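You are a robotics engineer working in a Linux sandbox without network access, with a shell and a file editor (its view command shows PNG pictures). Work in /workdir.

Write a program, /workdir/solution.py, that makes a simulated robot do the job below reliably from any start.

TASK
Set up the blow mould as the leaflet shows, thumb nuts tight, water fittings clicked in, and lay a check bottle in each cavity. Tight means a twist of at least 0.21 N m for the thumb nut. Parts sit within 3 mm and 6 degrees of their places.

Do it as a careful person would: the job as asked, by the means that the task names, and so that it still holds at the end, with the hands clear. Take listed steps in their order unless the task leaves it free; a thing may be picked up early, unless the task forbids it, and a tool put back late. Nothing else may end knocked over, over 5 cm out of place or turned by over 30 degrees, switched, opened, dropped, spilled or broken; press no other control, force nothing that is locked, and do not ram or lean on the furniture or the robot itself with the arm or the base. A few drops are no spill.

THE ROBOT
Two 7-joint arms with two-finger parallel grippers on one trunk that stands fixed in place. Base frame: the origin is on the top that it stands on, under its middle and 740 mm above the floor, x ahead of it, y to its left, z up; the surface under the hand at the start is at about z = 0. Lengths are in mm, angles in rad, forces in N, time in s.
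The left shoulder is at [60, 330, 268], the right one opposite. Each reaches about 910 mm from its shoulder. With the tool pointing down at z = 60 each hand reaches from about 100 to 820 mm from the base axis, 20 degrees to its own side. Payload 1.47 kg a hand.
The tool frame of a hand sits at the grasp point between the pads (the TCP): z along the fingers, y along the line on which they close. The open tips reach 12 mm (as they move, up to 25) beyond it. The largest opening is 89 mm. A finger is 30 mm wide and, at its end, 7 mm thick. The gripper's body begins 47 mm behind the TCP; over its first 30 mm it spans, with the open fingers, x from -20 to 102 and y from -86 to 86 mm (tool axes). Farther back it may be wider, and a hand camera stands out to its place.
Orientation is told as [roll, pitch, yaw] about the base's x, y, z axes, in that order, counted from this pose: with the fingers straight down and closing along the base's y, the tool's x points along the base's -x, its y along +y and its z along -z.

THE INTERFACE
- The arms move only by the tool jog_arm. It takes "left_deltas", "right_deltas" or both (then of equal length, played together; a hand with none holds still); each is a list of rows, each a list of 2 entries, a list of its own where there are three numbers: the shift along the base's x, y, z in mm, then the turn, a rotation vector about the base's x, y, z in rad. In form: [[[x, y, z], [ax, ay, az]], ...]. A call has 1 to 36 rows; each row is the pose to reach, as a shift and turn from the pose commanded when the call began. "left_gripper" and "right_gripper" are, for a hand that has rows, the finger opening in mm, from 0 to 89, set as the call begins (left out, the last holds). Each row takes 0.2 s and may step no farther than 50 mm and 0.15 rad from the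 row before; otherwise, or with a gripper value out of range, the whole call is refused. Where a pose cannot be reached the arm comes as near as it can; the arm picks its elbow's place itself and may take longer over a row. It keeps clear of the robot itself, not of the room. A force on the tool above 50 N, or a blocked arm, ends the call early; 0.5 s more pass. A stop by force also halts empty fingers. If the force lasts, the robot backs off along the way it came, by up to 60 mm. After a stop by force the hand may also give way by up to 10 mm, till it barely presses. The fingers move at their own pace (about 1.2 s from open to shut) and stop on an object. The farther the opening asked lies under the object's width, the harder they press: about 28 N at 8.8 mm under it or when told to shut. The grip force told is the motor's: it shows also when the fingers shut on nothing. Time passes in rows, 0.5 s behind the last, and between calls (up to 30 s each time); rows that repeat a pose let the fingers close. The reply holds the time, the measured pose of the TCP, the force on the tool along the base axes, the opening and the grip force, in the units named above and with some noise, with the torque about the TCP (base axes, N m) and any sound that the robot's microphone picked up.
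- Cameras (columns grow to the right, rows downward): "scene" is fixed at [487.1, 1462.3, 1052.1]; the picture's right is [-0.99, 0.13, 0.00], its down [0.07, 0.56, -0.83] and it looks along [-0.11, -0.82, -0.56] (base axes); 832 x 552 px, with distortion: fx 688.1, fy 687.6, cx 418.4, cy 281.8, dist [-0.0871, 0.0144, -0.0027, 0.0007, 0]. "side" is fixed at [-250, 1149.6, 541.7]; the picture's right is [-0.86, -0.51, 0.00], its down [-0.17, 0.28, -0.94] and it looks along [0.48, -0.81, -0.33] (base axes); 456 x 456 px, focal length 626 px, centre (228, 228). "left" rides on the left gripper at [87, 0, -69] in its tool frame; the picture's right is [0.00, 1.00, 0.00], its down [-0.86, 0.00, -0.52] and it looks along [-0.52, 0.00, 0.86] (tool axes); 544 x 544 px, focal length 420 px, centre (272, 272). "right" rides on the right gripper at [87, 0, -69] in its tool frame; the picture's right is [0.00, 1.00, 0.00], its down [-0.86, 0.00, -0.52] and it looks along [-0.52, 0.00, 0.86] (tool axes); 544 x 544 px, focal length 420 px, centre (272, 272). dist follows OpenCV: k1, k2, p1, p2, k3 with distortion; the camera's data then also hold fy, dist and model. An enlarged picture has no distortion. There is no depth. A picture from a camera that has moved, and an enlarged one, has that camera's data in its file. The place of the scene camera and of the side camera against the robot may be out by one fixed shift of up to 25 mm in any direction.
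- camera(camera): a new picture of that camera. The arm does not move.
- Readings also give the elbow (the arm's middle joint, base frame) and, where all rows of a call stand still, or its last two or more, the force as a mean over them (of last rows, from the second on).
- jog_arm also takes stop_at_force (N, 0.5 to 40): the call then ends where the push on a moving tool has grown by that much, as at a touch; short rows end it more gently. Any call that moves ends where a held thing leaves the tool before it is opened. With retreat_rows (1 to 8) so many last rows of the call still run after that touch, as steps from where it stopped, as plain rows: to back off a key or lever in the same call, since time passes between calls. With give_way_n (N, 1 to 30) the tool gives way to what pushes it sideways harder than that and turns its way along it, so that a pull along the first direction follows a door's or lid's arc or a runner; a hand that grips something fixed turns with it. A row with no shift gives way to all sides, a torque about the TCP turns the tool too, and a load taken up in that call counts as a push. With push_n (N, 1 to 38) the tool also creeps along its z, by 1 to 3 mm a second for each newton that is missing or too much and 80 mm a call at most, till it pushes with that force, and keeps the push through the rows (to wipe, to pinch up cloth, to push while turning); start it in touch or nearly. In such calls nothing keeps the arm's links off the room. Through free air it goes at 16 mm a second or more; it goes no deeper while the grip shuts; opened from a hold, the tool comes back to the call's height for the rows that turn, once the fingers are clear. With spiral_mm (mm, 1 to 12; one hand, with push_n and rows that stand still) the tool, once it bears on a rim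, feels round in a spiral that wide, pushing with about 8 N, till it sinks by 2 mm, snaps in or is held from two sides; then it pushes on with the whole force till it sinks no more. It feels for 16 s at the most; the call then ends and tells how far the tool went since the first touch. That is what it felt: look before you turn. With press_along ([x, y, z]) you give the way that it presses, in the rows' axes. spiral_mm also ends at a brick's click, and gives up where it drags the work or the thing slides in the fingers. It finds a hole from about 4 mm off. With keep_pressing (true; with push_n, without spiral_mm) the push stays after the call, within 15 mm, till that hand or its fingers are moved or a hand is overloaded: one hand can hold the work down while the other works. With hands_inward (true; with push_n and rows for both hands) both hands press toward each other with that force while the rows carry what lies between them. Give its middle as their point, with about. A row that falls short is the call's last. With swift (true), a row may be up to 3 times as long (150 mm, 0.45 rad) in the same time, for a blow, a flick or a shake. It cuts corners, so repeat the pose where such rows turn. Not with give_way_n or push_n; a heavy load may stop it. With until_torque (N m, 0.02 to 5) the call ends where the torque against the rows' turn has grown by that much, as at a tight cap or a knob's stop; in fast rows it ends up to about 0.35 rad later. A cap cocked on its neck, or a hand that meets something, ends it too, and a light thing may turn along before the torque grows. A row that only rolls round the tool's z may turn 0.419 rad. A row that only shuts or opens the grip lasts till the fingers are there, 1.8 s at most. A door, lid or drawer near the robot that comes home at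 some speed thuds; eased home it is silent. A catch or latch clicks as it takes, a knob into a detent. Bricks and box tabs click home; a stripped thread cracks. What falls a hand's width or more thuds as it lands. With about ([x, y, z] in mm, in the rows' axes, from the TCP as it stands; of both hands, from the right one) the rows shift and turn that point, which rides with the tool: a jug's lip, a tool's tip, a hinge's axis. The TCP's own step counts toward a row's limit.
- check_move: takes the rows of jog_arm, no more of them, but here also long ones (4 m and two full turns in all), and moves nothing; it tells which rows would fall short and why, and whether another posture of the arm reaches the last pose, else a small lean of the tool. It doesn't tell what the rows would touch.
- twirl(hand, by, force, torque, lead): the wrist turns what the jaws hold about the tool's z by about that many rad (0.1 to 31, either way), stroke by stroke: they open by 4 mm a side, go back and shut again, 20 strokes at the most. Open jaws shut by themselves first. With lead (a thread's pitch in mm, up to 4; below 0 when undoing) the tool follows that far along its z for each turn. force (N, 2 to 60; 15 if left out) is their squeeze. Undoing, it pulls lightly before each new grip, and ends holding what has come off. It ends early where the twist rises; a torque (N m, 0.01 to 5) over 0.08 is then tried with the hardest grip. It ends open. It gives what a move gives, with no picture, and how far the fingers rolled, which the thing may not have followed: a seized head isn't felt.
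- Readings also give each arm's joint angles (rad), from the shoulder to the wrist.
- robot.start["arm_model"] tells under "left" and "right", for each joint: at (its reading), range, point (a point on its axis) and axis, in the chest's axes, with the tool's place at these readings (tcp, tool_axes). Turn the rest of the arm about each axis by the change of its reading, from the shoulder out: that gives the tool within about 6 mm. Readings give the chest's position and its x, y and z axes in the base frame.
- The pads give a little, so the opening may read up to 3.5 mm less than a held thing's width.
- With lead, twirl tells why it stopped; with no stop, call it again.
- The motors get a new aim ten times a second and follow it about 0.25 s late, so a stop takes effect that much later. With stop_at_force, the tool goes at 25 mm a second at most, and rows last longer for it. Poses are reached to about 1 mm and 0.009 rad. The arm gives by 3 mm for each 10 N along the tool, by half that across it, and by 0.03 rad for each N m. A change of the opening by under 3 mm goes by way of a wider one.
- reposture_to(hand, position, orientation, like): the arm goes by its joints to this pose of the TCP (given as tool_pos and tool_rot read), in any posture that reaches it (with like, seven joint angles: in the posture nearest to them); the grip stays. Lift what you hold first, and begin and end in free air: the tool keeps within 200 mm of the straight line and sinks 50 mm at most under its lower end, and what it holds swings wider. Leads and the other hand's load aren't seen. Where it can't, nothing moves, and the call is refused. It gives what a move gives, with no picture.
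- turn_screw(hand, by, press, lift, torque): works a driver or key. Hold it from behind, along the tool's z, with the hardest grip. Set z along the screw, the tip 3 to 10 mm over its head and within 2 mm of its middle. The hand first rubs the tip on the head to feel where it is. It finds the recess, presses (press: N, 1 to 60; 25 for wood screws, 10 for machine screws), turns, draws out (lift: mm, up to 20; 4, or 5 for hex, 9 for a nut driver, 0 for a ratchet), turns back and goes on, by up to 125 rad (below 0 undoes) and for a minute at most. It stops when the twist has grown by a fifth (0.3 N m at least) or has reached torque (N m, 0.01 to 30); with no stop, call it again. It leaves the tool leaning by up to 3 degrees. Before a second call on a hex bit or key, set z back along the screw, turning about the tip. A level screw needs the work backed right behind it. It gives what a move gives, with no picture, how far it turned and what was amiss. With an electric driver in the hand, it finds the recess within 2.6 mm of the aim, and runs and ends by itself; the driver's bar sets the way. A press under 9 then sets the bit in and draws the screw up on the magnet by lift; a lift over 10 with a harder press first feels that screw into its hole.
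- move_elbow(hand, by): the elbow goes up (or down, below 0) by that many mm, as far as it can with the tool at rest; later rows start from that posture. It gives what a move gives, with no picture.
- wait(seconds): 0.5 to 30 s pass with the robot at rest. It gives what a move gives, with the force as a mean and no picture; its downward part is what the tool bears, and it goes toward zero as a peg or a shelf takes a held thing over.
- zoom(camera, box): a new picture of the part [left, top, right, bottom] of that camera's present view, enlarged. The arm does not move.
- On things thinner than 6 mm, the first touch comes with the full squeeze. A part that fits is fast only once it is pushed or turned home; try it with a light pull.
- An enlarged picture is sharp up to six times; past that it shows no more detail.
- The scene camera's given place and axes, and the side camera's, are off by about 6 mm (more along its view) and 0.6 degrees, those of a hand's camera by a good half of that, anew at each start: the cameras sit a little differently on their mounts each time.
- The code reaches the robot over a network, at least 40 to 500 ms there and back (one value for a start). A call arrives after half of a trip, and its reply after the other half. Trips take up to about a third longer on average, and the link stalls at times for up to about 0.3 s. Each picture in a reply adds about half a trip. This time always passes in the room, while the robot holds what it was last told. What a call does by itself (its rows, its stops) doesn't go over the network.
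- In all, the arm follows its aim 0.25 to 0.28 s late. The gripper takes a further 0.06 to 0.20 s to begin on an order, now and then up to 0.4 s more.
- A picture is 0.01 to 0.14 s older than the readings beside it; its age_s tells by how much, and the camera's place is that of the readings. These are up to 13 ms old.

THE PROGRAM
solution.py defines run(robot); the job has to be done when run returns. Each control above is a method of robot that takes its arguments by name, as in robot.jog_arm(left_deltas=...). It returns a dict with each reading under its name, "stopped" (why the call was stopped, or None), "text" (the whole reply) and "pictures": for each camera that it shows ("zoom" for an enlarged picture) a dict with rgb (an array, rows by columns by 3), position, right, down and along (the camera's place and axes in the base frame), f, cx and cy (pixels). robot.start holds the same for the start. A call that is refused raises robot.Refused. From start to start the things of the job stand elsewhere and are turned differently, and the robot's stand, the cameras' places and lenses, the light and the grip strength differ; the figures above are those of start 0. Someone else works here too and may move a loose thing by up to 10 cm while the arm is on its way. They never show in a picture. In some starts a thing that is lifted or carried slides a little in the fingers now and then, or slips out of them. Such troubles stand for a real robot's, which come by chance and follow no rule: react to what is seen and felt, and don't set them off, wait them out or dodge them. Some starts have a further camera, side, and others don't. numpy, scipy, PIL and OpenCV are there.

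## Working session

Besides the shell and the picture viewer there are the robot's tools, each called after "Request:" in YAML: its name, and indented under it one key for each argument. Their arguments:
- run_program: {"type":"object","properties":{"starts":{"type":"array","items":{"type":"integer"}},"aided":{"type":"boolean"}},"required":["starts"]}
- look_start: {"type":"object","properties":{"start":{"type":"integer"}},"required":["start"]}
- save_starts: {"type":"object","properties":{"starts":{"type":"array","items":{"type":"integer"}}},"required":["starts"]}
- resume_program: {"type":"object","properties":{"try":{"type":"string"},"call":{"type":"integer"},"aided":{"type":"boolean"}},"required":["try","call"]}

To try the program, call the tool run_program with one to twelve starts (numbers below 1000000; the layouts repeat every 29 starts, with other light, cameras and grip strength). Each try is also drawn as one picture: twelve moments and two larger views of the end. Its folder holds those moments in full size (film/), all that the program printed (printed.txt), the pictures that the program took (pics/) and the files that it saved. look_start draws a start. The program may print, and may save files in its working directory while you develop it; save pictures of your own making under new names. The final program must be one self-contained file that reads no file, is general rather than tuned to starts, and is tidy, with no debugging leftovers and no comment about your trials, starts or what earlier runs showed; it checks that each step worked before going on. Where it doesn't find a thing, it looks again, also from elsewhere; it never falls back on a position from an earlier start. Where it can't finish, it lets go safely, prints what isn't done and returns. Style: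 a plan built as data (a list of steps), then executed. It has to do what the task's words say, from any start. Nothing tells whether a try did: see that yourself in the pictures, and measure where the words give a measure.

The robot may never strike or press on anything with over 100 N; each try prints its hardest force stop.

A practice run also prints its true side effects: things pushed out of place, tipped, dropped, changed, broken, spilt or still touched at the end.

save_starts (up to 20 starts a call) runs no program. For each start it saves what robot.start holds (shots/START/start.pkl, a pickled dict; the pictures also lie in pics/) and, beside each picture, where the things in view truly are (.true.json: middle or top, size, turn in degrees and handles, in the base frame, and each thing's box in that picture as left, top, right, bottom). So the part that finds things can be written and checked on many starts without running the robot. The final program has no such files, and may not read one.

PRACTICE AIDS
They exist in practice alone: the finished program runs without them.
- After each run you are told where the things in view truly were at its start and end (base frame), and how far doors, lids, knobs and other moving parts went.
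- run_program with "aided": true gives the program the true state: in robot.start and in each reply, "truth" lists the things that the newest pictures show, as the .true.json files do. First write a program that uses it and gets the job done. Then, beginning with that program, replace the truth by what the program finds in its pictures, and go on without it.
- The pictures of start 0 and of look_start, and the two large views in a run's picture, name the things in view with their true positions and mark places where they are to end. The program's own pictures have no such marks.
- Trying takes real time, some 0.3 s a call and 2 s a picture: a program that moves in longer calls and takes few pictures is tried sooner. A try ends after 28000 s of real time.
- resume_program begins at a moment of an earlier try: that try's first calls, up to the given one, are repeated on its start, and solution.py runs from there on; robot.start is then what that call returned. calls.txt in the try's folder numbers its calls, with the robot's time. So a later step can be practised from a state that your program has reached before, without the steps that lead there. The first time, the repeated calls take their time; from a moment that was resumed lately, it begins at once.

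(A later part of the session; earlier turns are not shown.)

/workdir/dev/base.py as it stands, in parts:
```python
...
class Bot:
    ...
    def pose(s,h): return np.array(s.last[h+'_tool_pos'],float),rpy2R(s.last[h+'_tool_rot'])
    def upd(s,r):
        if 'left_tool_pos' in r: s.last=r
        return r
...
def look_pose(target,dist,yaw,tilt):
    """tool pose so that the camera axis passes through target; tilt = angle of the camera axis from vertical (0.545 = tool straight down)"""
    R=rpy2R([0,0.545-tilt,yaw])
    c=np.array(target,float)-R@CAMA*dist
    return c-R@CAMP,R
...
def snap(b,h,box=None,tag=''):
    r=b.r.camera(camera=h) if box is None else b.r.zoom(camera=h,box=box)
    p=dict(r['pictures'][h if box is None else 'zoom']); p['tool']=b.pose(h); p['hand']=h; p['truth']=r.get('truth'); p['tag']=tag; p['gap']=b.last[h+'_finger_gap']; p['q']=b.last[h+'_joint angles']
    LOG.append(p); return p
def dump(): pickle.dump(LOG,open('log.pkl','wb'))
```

Request:
run_program:
  starts: [0]
  aided: true

```text
start 0: the program ran to its end; ended at 52 s after 38 calls; force stops 0; side effects: none; picture: runs/006_start0/film.png
truly, at the start (base frame, mm): base insert middle [375.0, 320.0, 19.0], turned -179.0 degrees; base insert middle [265.0, 438.0, 19.0], turned 93.0 degrees; body insert middle [122.0, 65.0, 19.0], turned -82.0 degrees; body insert middle [127.0, 200.0, 19.0], turned -66.0 degrees; neck insert middle [235.0, 290.0, 19.0], turned 119.0 degrees; neck insert middle [474.0, 439.0, 19.0], turned 177.0 degrees; clamp bar middle [449.0, 101.0, 16.0], turned -87.0 degrees; guide pin middle [132.0, -72.0, 28.0], turned 15.0 degrees; guide bush middle [395.0, -116.0, 18.0], turned 48.0 degrees; check bottle middle [383.0, -221.0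, 42.0], turned -90.0 degrees; clamp bar middle [513.0, 104.0, 16.0], turned -87.0 degrees; guide pin middle [424.0, -398.0, 28.0], turned 158.0 degrees; guide bush middle [467.0, -364.0, 18.0], turned -88.0 degrees; check bottle middle [383.0, -301.0, 42.0], turned -90.0 degrees; blue water fitting middle [467.0, -73.0, 18.0], turned 152.0 degrees; thumb nut middle [133.0, -208.0, 7.0], turned -129.0 degrees
truly, at the end (base frame, mm): base insert middle [375.0, 320.0, 19.0], turned -179.0 degrees; base insert middle [265.0, 438.0, 19.0], turned 93.0 degrees; body insert middle [122.0, 65.0, 19.0], turned -82.0 degrees; body insert middle [127.0, 200.0, 19.0], turned -66.0 degrees; neck insert middle [235.0, 290.0, 19.0], turned 119.0 degrees; neck insert middle [474.0, 439.0, 19.0], turned 177.0 degrees; clamp bar middle [449.0, 101.0, 16.0], turned -87.0 degrees; guide pin middle [132.0, -72.0, 28.0], turned 15.0 degrees; guide bush middle [395.0, -116.0, 18.0], turned 48.0 degrees; check bottle middle [383.0, -221.0, 42.0], turned -90.0 degrees; clamp bar middle [513.0, 104.0, 16.0], turned -87.0 degrees; guide pin middle [424.0, -398.0, 28.0], turned 158.0 degrees; guide bush middle [467.0, -364.0, 18.0], turned -88.0 degrees; check bottle middle [383.0, -301.0, 42.0], turned -90.0 degrees; thumb nut middle [292.0, -130.0, 12.0], turned 87.0 degrees; blue water fitting middle [467.0, -73.0, 18.0], turned 152.0 degrees
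, 42.0], 'size': [47.0, 47.0, 85.0], 'yaw': -90.0, 'tilt': 90, 'foot_top_z': [17.0, 66.0]}, {'name': 'blue water fitting', 'centre': [467.0, -73.0, 18.0], 'size': [18.0, 18.0, 36.0], 'yaw': 152.0, 'tilt': 0, 'foot_top_z': [0.0, 36.0]}, {'name': 'thumb nut', 'centre': [133.0, -208.0, 7.0], 'size': [28.0, 28.0, 14.0], 'yaw': -129.0, 'tilt': 0, 'foot_top_z': [0.0, 14.0]}], 'pictures': {}}
left 0 0.1 [321. 110. 308.] [320.5, 109.9, 308.3] [0.002, 0.443, 0.0] [1.175, -0.192, -0.581, 1.972, 0.148, 1.696, -2.529] None
left 0 0.545 [221. 110. 252.] [219.8, 110.6, 252.6] [-0.005, 0.002, 0.0] [1.148, -0.738, -0.168, 2.583, -0.113, 1.288, -2.086] None
left -0.7 0.3 [285. 131. 267.] [286.8, 130.6, 266.4] [0.0, 0.242, -0.7] [1.33, -0.454, -0.513, 2.276, -0.173, 1.511, -2.922] None
left -1.5 0.1 [311.  99. 308.] [310.8, 99.3, 307.9] [0.002, 0.449, -1.501] [2.606, -0.873, -1.131, 1.901, -0.737, 2.119, -3.063] None
left -1.5 0.6 [303. 211. 246.] [301.6, 211.5, 246.9] [0.005, -0.061, -1.499] [2.131, -1.735, -0.752, 2.491, -0.97, 2.114, -3.042] None
left -2.2 0.4 [343. 156. 262.] [327.2, 177.4, 255.4] [0.011, 0.068, -1.922] [2.887, -2.002, -0.48, 2.265, -1.147, 2.73, -3.06] None
left -1.2 -0.1 [332.  52. 261.] [332.3, 52.9, 261.1] [0.005, 0.648, -1.194] [3.061, -1.211, -1.306, 1.557, -0.871, 2.41, -2.585] None
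left 0.5 0.3 [281.  94. 267.] [280.8, 94.1, 266.6] [0.0, 0.246, 0.499] [2.161, -1.204, -0.976, 2.309, -0.672, 1.613, -1.129] None
right 0 0.1 [321. 110. 308.] [319.8, 111.1, 307.1] [-0.004, 0.448, 0.001] [1.456, 0.466, -0.813, 1.335, 0.611, 1.833, -2.452] None
right 0 0.545 [221. 110. 252.] [220.9, 109.7, 252.4] [0.003, -0.002, 0.003] [1.981, -0.031, -0.752, 1.997, -0.024, 1.164, -1.906] None
right 0.7 0.3 [285.  89. 267.] [286.0, 88.0, 267.6] [0.003, 0.25, 0.696] [1.789, 0.283, -0.876, 1.653, 0.271, 1.557, -2.969] None
right 1.5 0.1 [311. 121. 308.] [311.8, 120.8, 308.2] [-0.004, 0.443, 1.496] [0.55, 1.026, 1.593, 0.927, -1.098, 2.346, -3.061] None
right 1.5 0.6 [303.   9. 246.] [301.1, 8.5, 245.9] [-0.003, -0.056, 1.501] [-0.417, 1.365, 2.082, 2.129, -1.129, 1.822, -2.81] None
right 2.2 0.4 [343.  64. 262.] [320.3, 36.4, 254.5] [-0.017, 0.044, 1.85] [0.154, 1.815, 2.445, 1.899, -1.576, 2.515, -3.063] None
right 1.2 -0.1 [332. 168. 261.] [330.0, 139.0, 259.0] [0.035, 0.52, 1.346] [0.794, 1.283, 1.986, 0.555, -1.693, 2.55, -3.061] None
right -0.5 0.3 [281. 126. 267.] [281.0, 126.3, 267.7] [-0.003, 0.245, -0.497] [0.19, 1.707, 2.316, 1.693, -1.424, 2.152, -0.705] None
```

```bash
cd /workdir; head -3 runs/006_start0/printed.txt | sed "s/'truth.*//" | cut -c1-900; cat > dev/mont.py <<'E'
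import cv2,numpy as np,pickle,sys
def mont(ims,cols,out='/workdir/v/a.png',sz=None):
    ims=[np.ascontiguousarray(i) for i in ims]
    if sz: ims=[cv2.resize(i,sz if isinstance(sz,tuple) else (sz,sz),interpolation=cv2.INTER_AREA) for i in ims]
    H=max(i.shape[0] for i in ims);W=max(i.shape[1] for i in ims)
    rows=-(-len(ims)//cols); o=np.zeros((rows*H,cols*W,3),np.uint8)
    for k,i in enumerate(ims):
        if i.ndim==2: i=np.dstack([i]*3)
        o[k//cols*H:k//cols*H+i.shape[0],k%cols*W:k%cols*W+i.shape[1]]=i
    cv2.imwrite(out,o[:,:,::-1])
def load(run): return pickle.load(open(f'/workdir/runs/{run}/log.pkl','rb'))
if __name__=='__main__':
    L=load(sys.argv[1]); a,b,c=map(int,sys.argv[2:5]); sz=int(sys.argv[5]) if len(sys.argv)>5 else None
    mont([p['rgb'] for p in L[a:b]],c,sz=sz)
E
python3 dev/mont.py 006_start0 0 12 4 440
```

```text
{'stopped': None, 'text': 'every row is in reach', 'every row is in reach': '', 
{'stopped': None, 'text': "left hand would fall short: row 2 (row 2: the arm would meet the robot's body; short by 0.0 mm and 1.117 rad; another posture of the arm reaches the last pose)", 'left hand would fall short': "row 2 (row 2: the arm would meet the robot's body; short by 0.0 mm and 1.117 rad; another posture of the arm reaches the last pose)", 
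{'stopped': None, 'text': "right hand would fall short: row 2 (row 2: the arm would meet the robot's body; short by 233.0 mm and 0.0 rad; no clear posture reaches the last pose from here)", 'right hand would fall short': "row 2 (row 2: the arm would meet the robot's body; short by 233.0 mm and 0.0 rad; no clear posture reaches the last pose from here)", 
```

View /workdir/v/a.png

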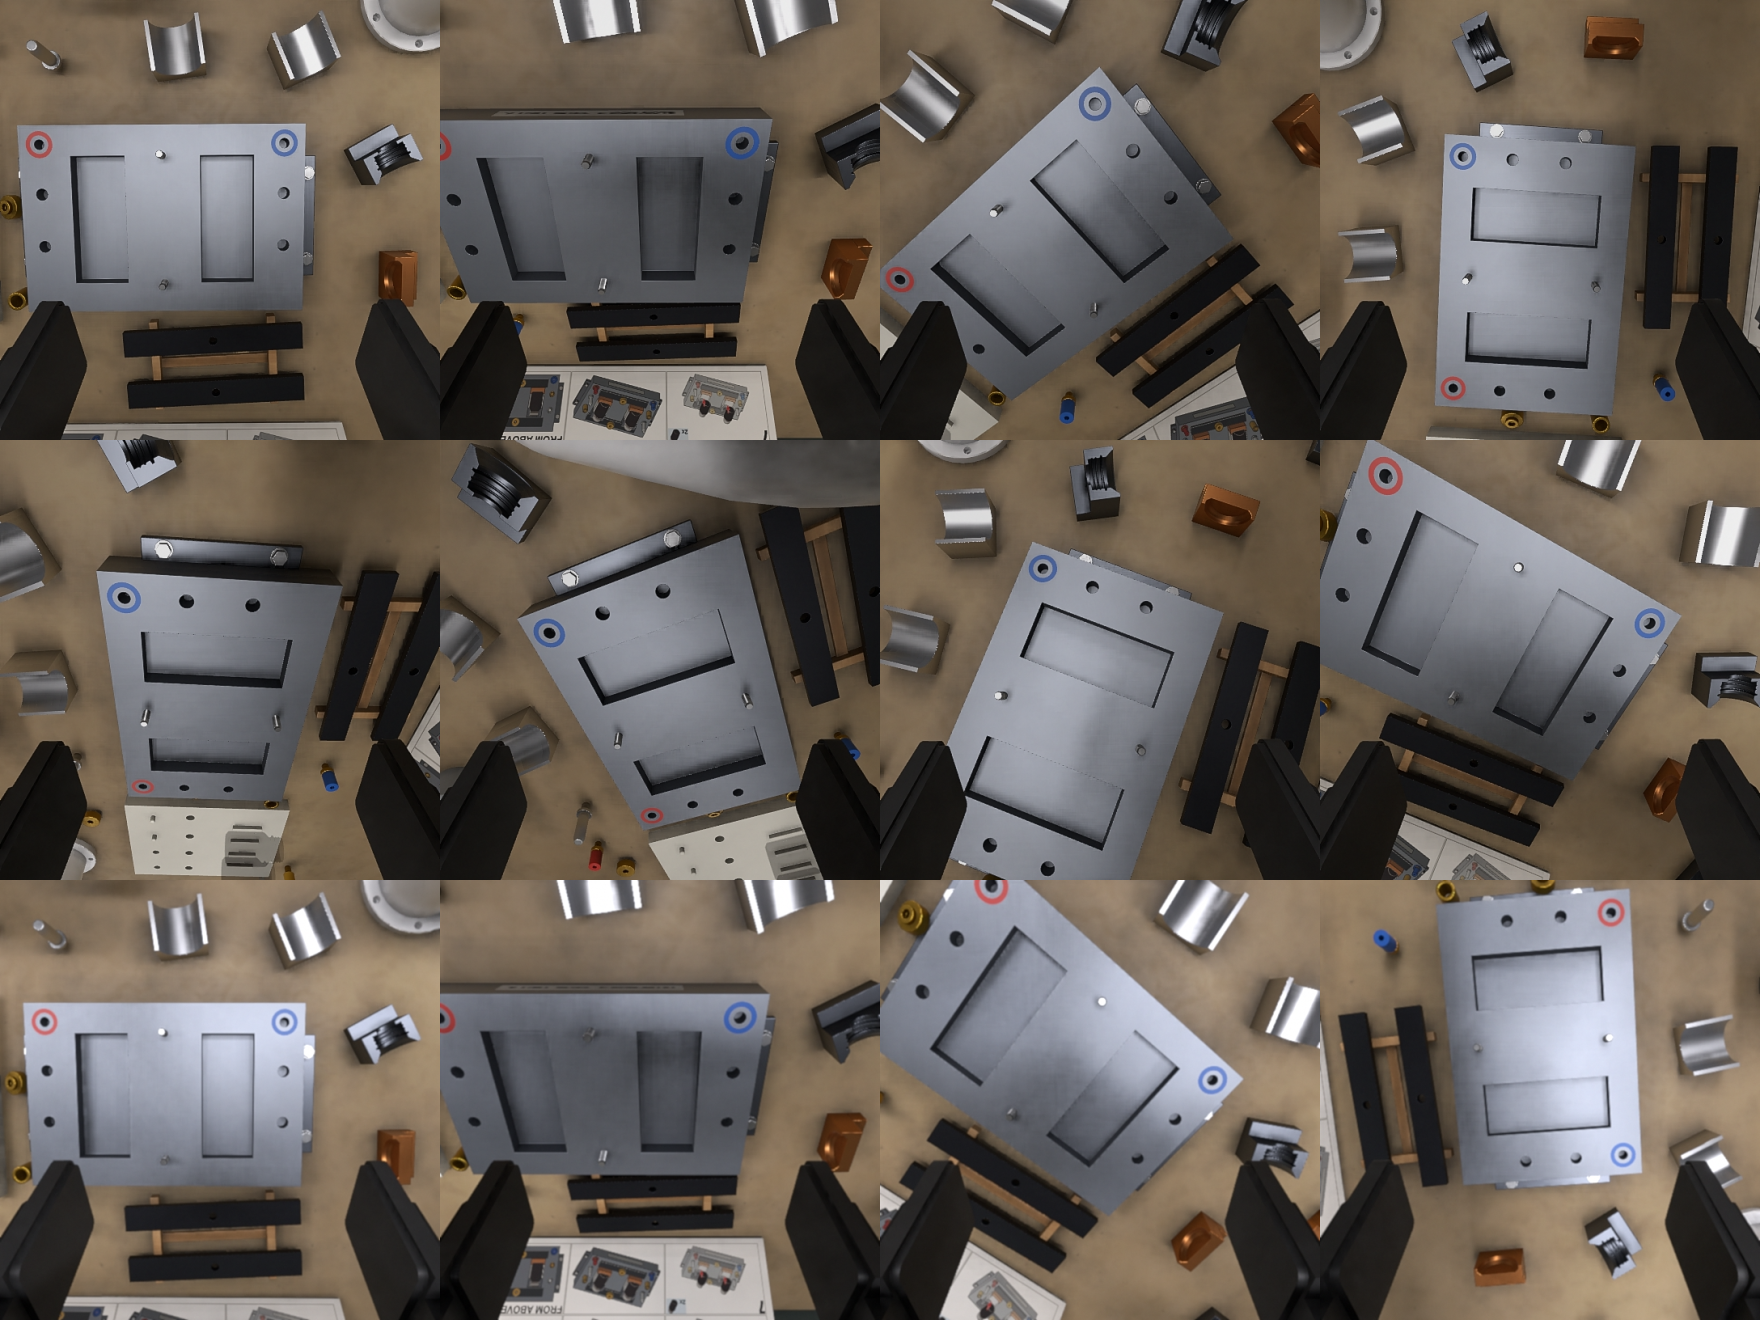

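```bash
cd /workdir; cat >> dev/base.py <<'E'
def move2(b,goals,grip=None,step=45):
    rows={};n=1;D={}
    for h,(p,R) in goals.items():
        p0,Ra=b.pose(h); rv=Rot.from_matrix(R@Ra.T).as_rotvec(); d=np.array(p,float)-p0; D[h]=(d,rv)
        n=int(max(n,np.ceil(np.linalg.norm(d)/step),np.ceil(np.linalg.norm(rv)/0.14)))
    a={}
    for h,(d,rv) in D.items():
        a[h+'_deltas']=[[list(d*min(i,n)/n),list(rv*min(i,n)/n)] for i in range(1,n+2)]
        if grip is not None: a[h+'_gripper']=grip
    return b.upd(b.r.jog_arm(**a))
E
cp dev/base.py solution.py; cat >> solution.py <<'E'
def run(robot):
    b=Bot(robot); t=time.time()
    for (xl,yl,xr,yr,tilt) in [(330,560,330,-20,0),(330,280,330,-300,0),(330,20,330,-560,0),(250,200,250,-520,-0.25),(250,520,250,-200,-0.25)]:
        r=move2(b,{'left':look_pose([xl,yl,0],520,0,tilt),'right':look_pose([xr,yr,0],520,0,tilt)})
        print(r['left_tool_pos'],r['right_tool_pos'],r['stopped'],round(time.time()-t))
        snap(b,'left');snap(b,'right')
    dump()
E
```

```text
(no output)
```

Request:
run_program:
  starts: [3,4]
  aided: true

```text
start 3: the program ran to its end; ended at 18 s after 15 calls; force stops 0; side effects: none; picture: runs/007_start3/film.png
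truly, at the start (base frame, mm): base insert middle [150.0, 115.0, 19.0], turned -55.0 degrees; base insert middle [192.0, 10.0, 19.0], turned 74.0 degrees; body insert middle [103.0, -231.0, 19.0], turned -77.0 degrees; body insert middle [382.0, 66.0, 19.0], turned -13.0 degrees; neck insert middle [55.0, -93.0, 19.0], turned 175.0 degrees; neck insert middle [406.0, 167.0, 19.0], turned 158.0 degrees; clamp bar middle [447.0, -236.0, 16.0], turned -90.0 degrees; guide pin middle [493.0, -382.0, 28.0], turned 77.0 degrees; guide bush middle [368.0, -439.0, 10.0], turned 167.0 degrees; check bottle middle [383.0, -528.0, 42.0], turned -94.0 degrees; clamp bar middle [511.0, -235.0, 16.0], turned -90.0 degrees; guide pin middle [448.0, -385.0, 28.0], turned -44.0 degrees; guide bush middle [296.0, -760.0, 18.0], turned -126.0 degrees; check bottle middle [377.0, -608.0, 42.0], turned -94.0 degrees; thumb nut middle [329.0, -691.0, 7.0], turned 126.0 degrees; blue water fitting middle [49.0, -547.0, 18.0], turned -78.0 degrees
truly, at the end (base frame, mm): base insert middle [150.0, 115.0, 19.0], turned -55.0 degrees; base insert middle [192.0, 10.0, 19.0], turned 74.0 degrees; body insert middle [103.0, -231.0, 19.0], turned -77.0 degrees; body insert middle [382.0, 66.0, 19.0], turned -13.0 degrees; neck insert middle [55.0, -93.0, 19.0], turned 175.0 degrees; neck insert middle [406.0, 167.0, 19.0], turned 158.0 degrees; clamp bar middle [447.0, -236.0, 16.0], turned -90.0 degrees; guide pin middle [493.0, -382.0, 28.0], turned 77.0 degrees; guide bush middle [368.0, -439.0, 10.0], turned 167.0 degrees; check bottle middle [383.0, -528.0, 42.0], turned -94.0 degrees; clamp bar middle [511.0, -235.0, 16.0], turned -90.0 degrees; guide pin middle [448.0, -385.0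, 28.0], turned -44.0 degrees; guide bush middle [296.0, -760.0, 18.0], turned -126.0 degrees; check bottle middle [377.0, -608.0, 42.0], turned -94.0 degrees; thumb nut middle [329.0, -691.0, 7.0], turned 126.0 degrees; blue water fitting middle [49.0, -547.0, 18.0], turned -78.0 degrees
[368.0, 559.6, 414.6] [368.1, -19.8, 415.4] None 2
[368.0, 280.0, 416.7] [367.1, -302.7, 417.4] None 6
[368.7, 21.5, 414.7] [368.4, -558.5, 415.5] None 10
[389.5, 199.7, 394.5] [392.3, -518.3, 393.1] None 12
[390.8, 518.8, 393.6] [390.2, -200.4, 392.1] None 16

start 4: the program ran to its end; ended at 15 s after 15 calls; force stops 0; side effects: none; picture: runs/007_start4/film.png
truly, at the start (base frame, mm): base insert middle [135.0, 55.0, 19.0], turned 53.0 degrees; base insert middle [468.0, 235.0, 19.0], turned -9.0 degrees; body insert middle [247.0, 244.0, 19.0], turned 161.0 degrees; body insert middle [509.0, 394.0, 19.0], turned -167.0 degrees; neck insert middle [386.0, 253.0, 19.0], turned 105.0 degrees; neck insert middle [340.0, 363.0, 19.0], turned -66.0 degrees; clamp bar middle [453.0, 60.0, 16.0], turned -90.0 degrees; guide pin middle [352.0, -179.0, 16.0], turned -117.0 degrees; guide bush middle [141.0, -93.0, 18.0], turned -38.0 degrees; check bottle middle [385.0, -271.0, 42.0], turned -89.0 degrees; clamp bar middle [517.0, 60.0, 16.0], turned -90.0 degrees; guide pin middle [496.0, -74.0, 28.0], turned 115.0 degrees; guide bush middle [246.0, -190.0, 11.0], turned -7.0 degrees; check bottle middle [386.0, -351.0, 42.0], turned -89.0 degrees; thumb nut middle [180.0, -291.0, 10.0], turned 71.0 degrees; blue water fitting middle [211.0, -489.0, 18.0], turned -99.0 degrees
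truly, at the end (base frame, mm): base insert middle [135.0, 55.0, 19.0], turned 53.0 degrees; base insert middle [468.0, 235.0, 19.0], turned -9.0 degrees; body insert middle [247.0, 244.0, 19.0], turned 161.0 degrees; body insert middle [509.0, 394.0, 19.0], turned -167.0 degrees; neck insert middle [386.0, 253.0, 19.0], turned 105.0 degrees; neck insert middle [340.0, 363.0, 19.0], turned -66.0 degrees; clamp bar middle [453.0, 60.0, 16.0], turned -90.0 degrees; guide pin middle [352.0, -179.0, 16.0], turned -117.0 degrees; guide bush middle [141.0, -93.0, 18.0], turned -38.0 degrees; check bottle middle [385.0, -271.0, 42.0], turned -89.0 degrees; clamp bar middle [517.0, 60.0, 16.0], turned -90.0 degrees; guide pin middle [496.0, -74.0, 28.0], turned 115.0 degrees; guide bush middle [246.0, -190.0, 11.0], turned -7.0 degrees; check bottle middle [386.0, -351.0, 42.0], turned -89.0 degrees; thumb nut middle [180.0, -291.0, 10.0], turned 71.0 degrees; blue water fitting middle [211.0, -489.0, 18.0], turned -99.0 degrees
[370.4, 563.1, 415.5] [368.8, -19.6, 416.8] None 2
[366.5, 276.8, 417.5] [370.4, -302.6, 415.4] None 6
[367.2, 23.4, 414.3] [365.9, -556.9, 416.2] None 9
[389.9, 197.9, 393.1] [390.3, -520.7, 392.3] None 12
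[391.1, 518.0, 395.1] [391.7, -200.4, 393.4] None 16
```

```bash
cd /workdir; ls runs; python3 dev/mont.py $(ls runs | tail -1) 0 10 4 470
```

```text
003_start3
004_start0
005_start0
006_start0
007_start3
007_start4
```

View /workdir/v/a.png

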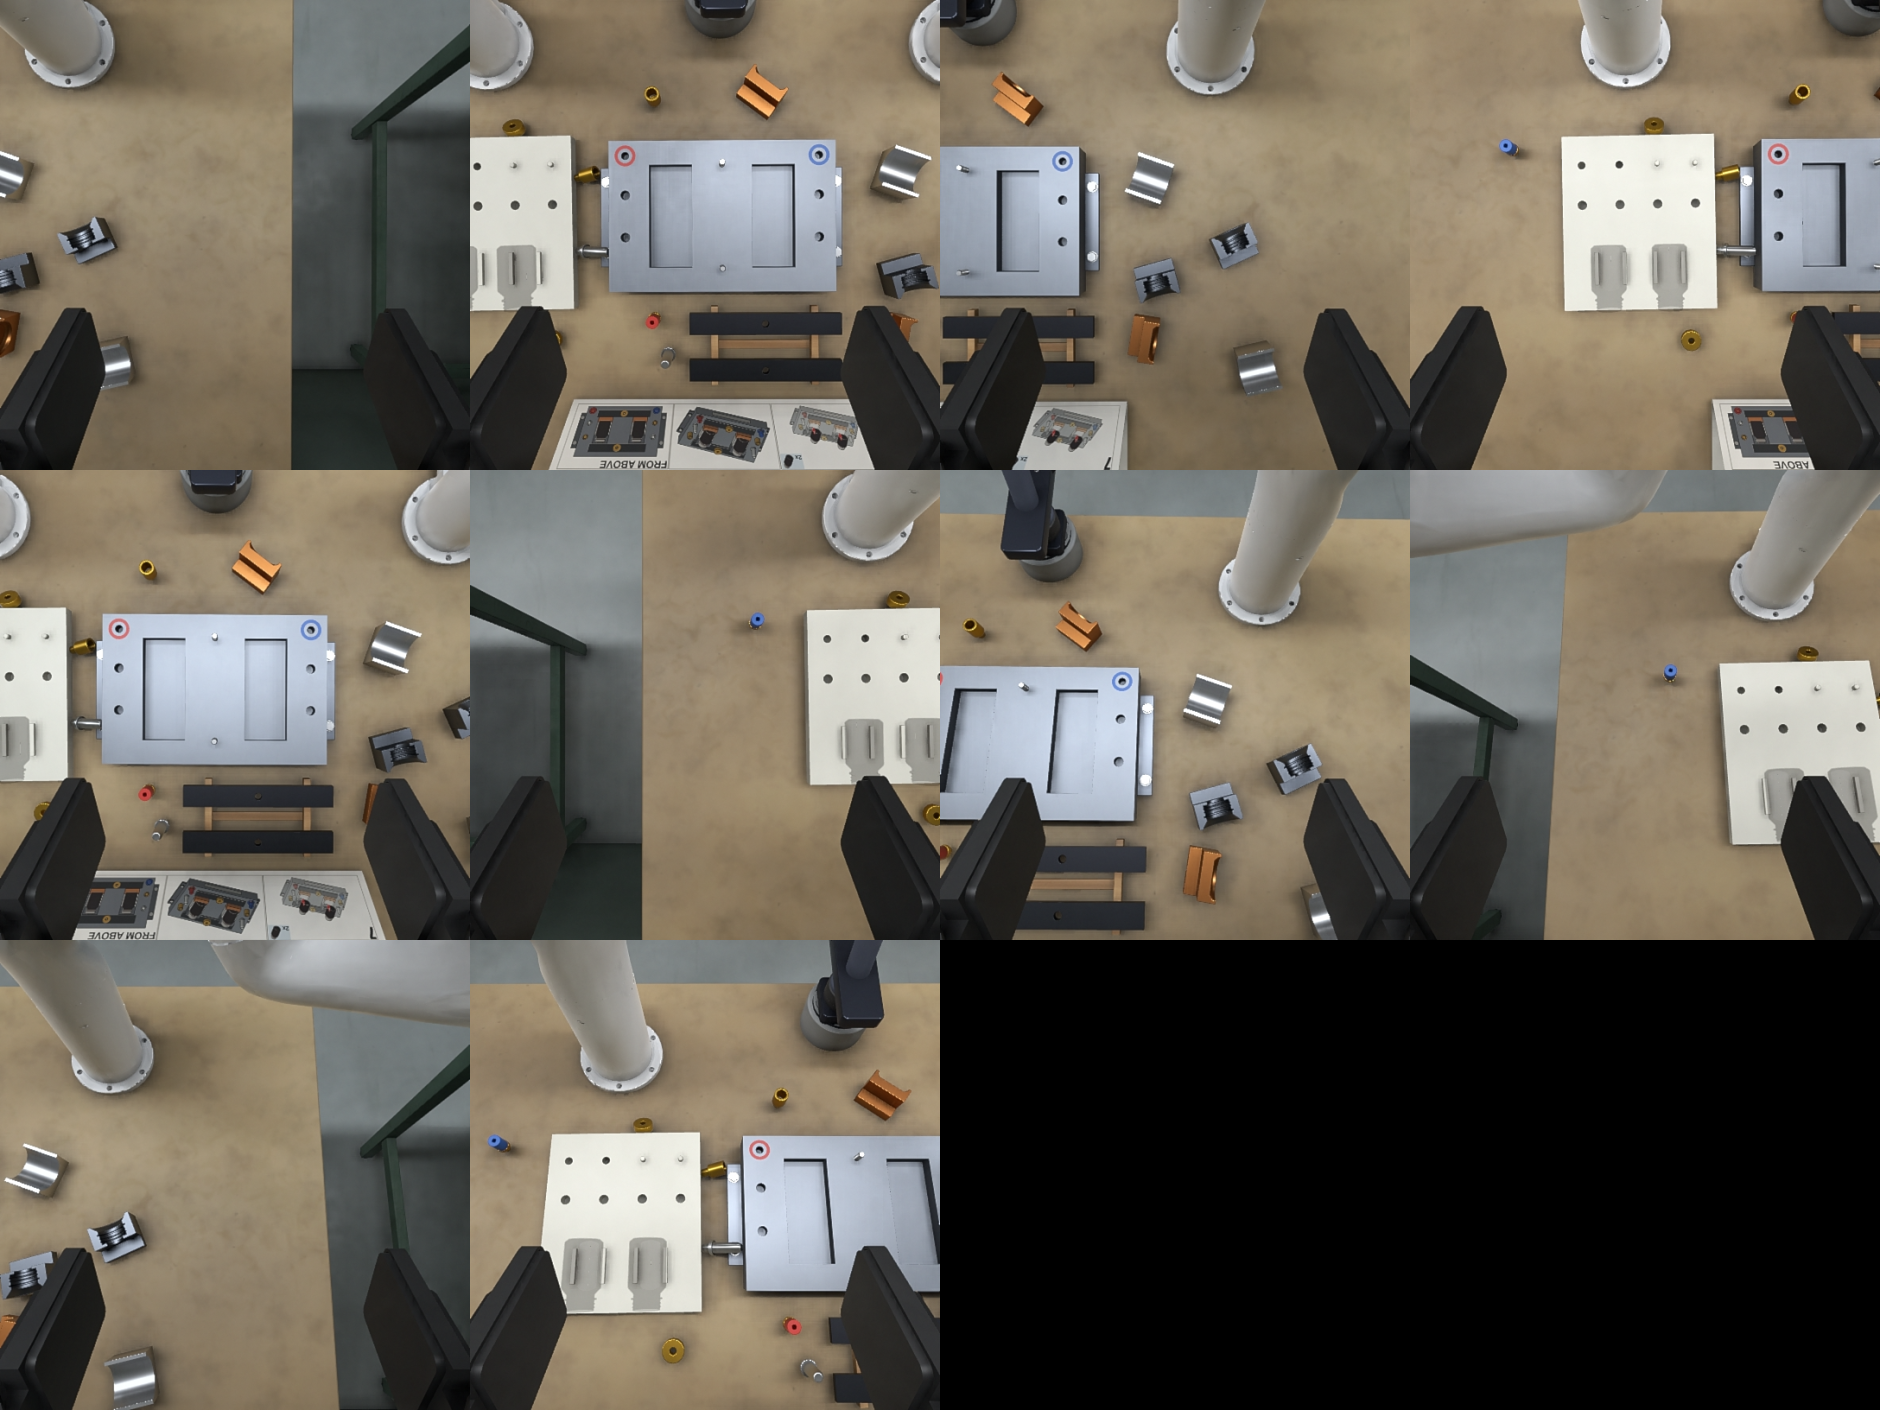

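```bash
cd /workdir; cp dev/base.py solution.py; cat >> solution.py <<'E'
def run(robot):
    b=Bot(robot)
    bar=[t for t in robot.start['truth'] if t['name']=='check bottle']
    ym=max(t['centre'][1] for t in bar)+331 if bar else 0
    for (xl,yl,xr,yr,tl,tr) in [(350,ym+330,350,ym-200,0,0),(350,ym+30,350,ym-480,0,0),(200,ym+250,200,ym-330,-0.3,-0.3),(420,ym+380,420,ym-200,0.1,0.1)]:
        r=move2(b,{'left':look_pose([xl,yl,0],500,0,tl),'right':look_pose([xr,yr,0],500,0,tr)})
        snap(b,'left');snap(b,'right')
    dump()
E
```

```text
(no output)
```

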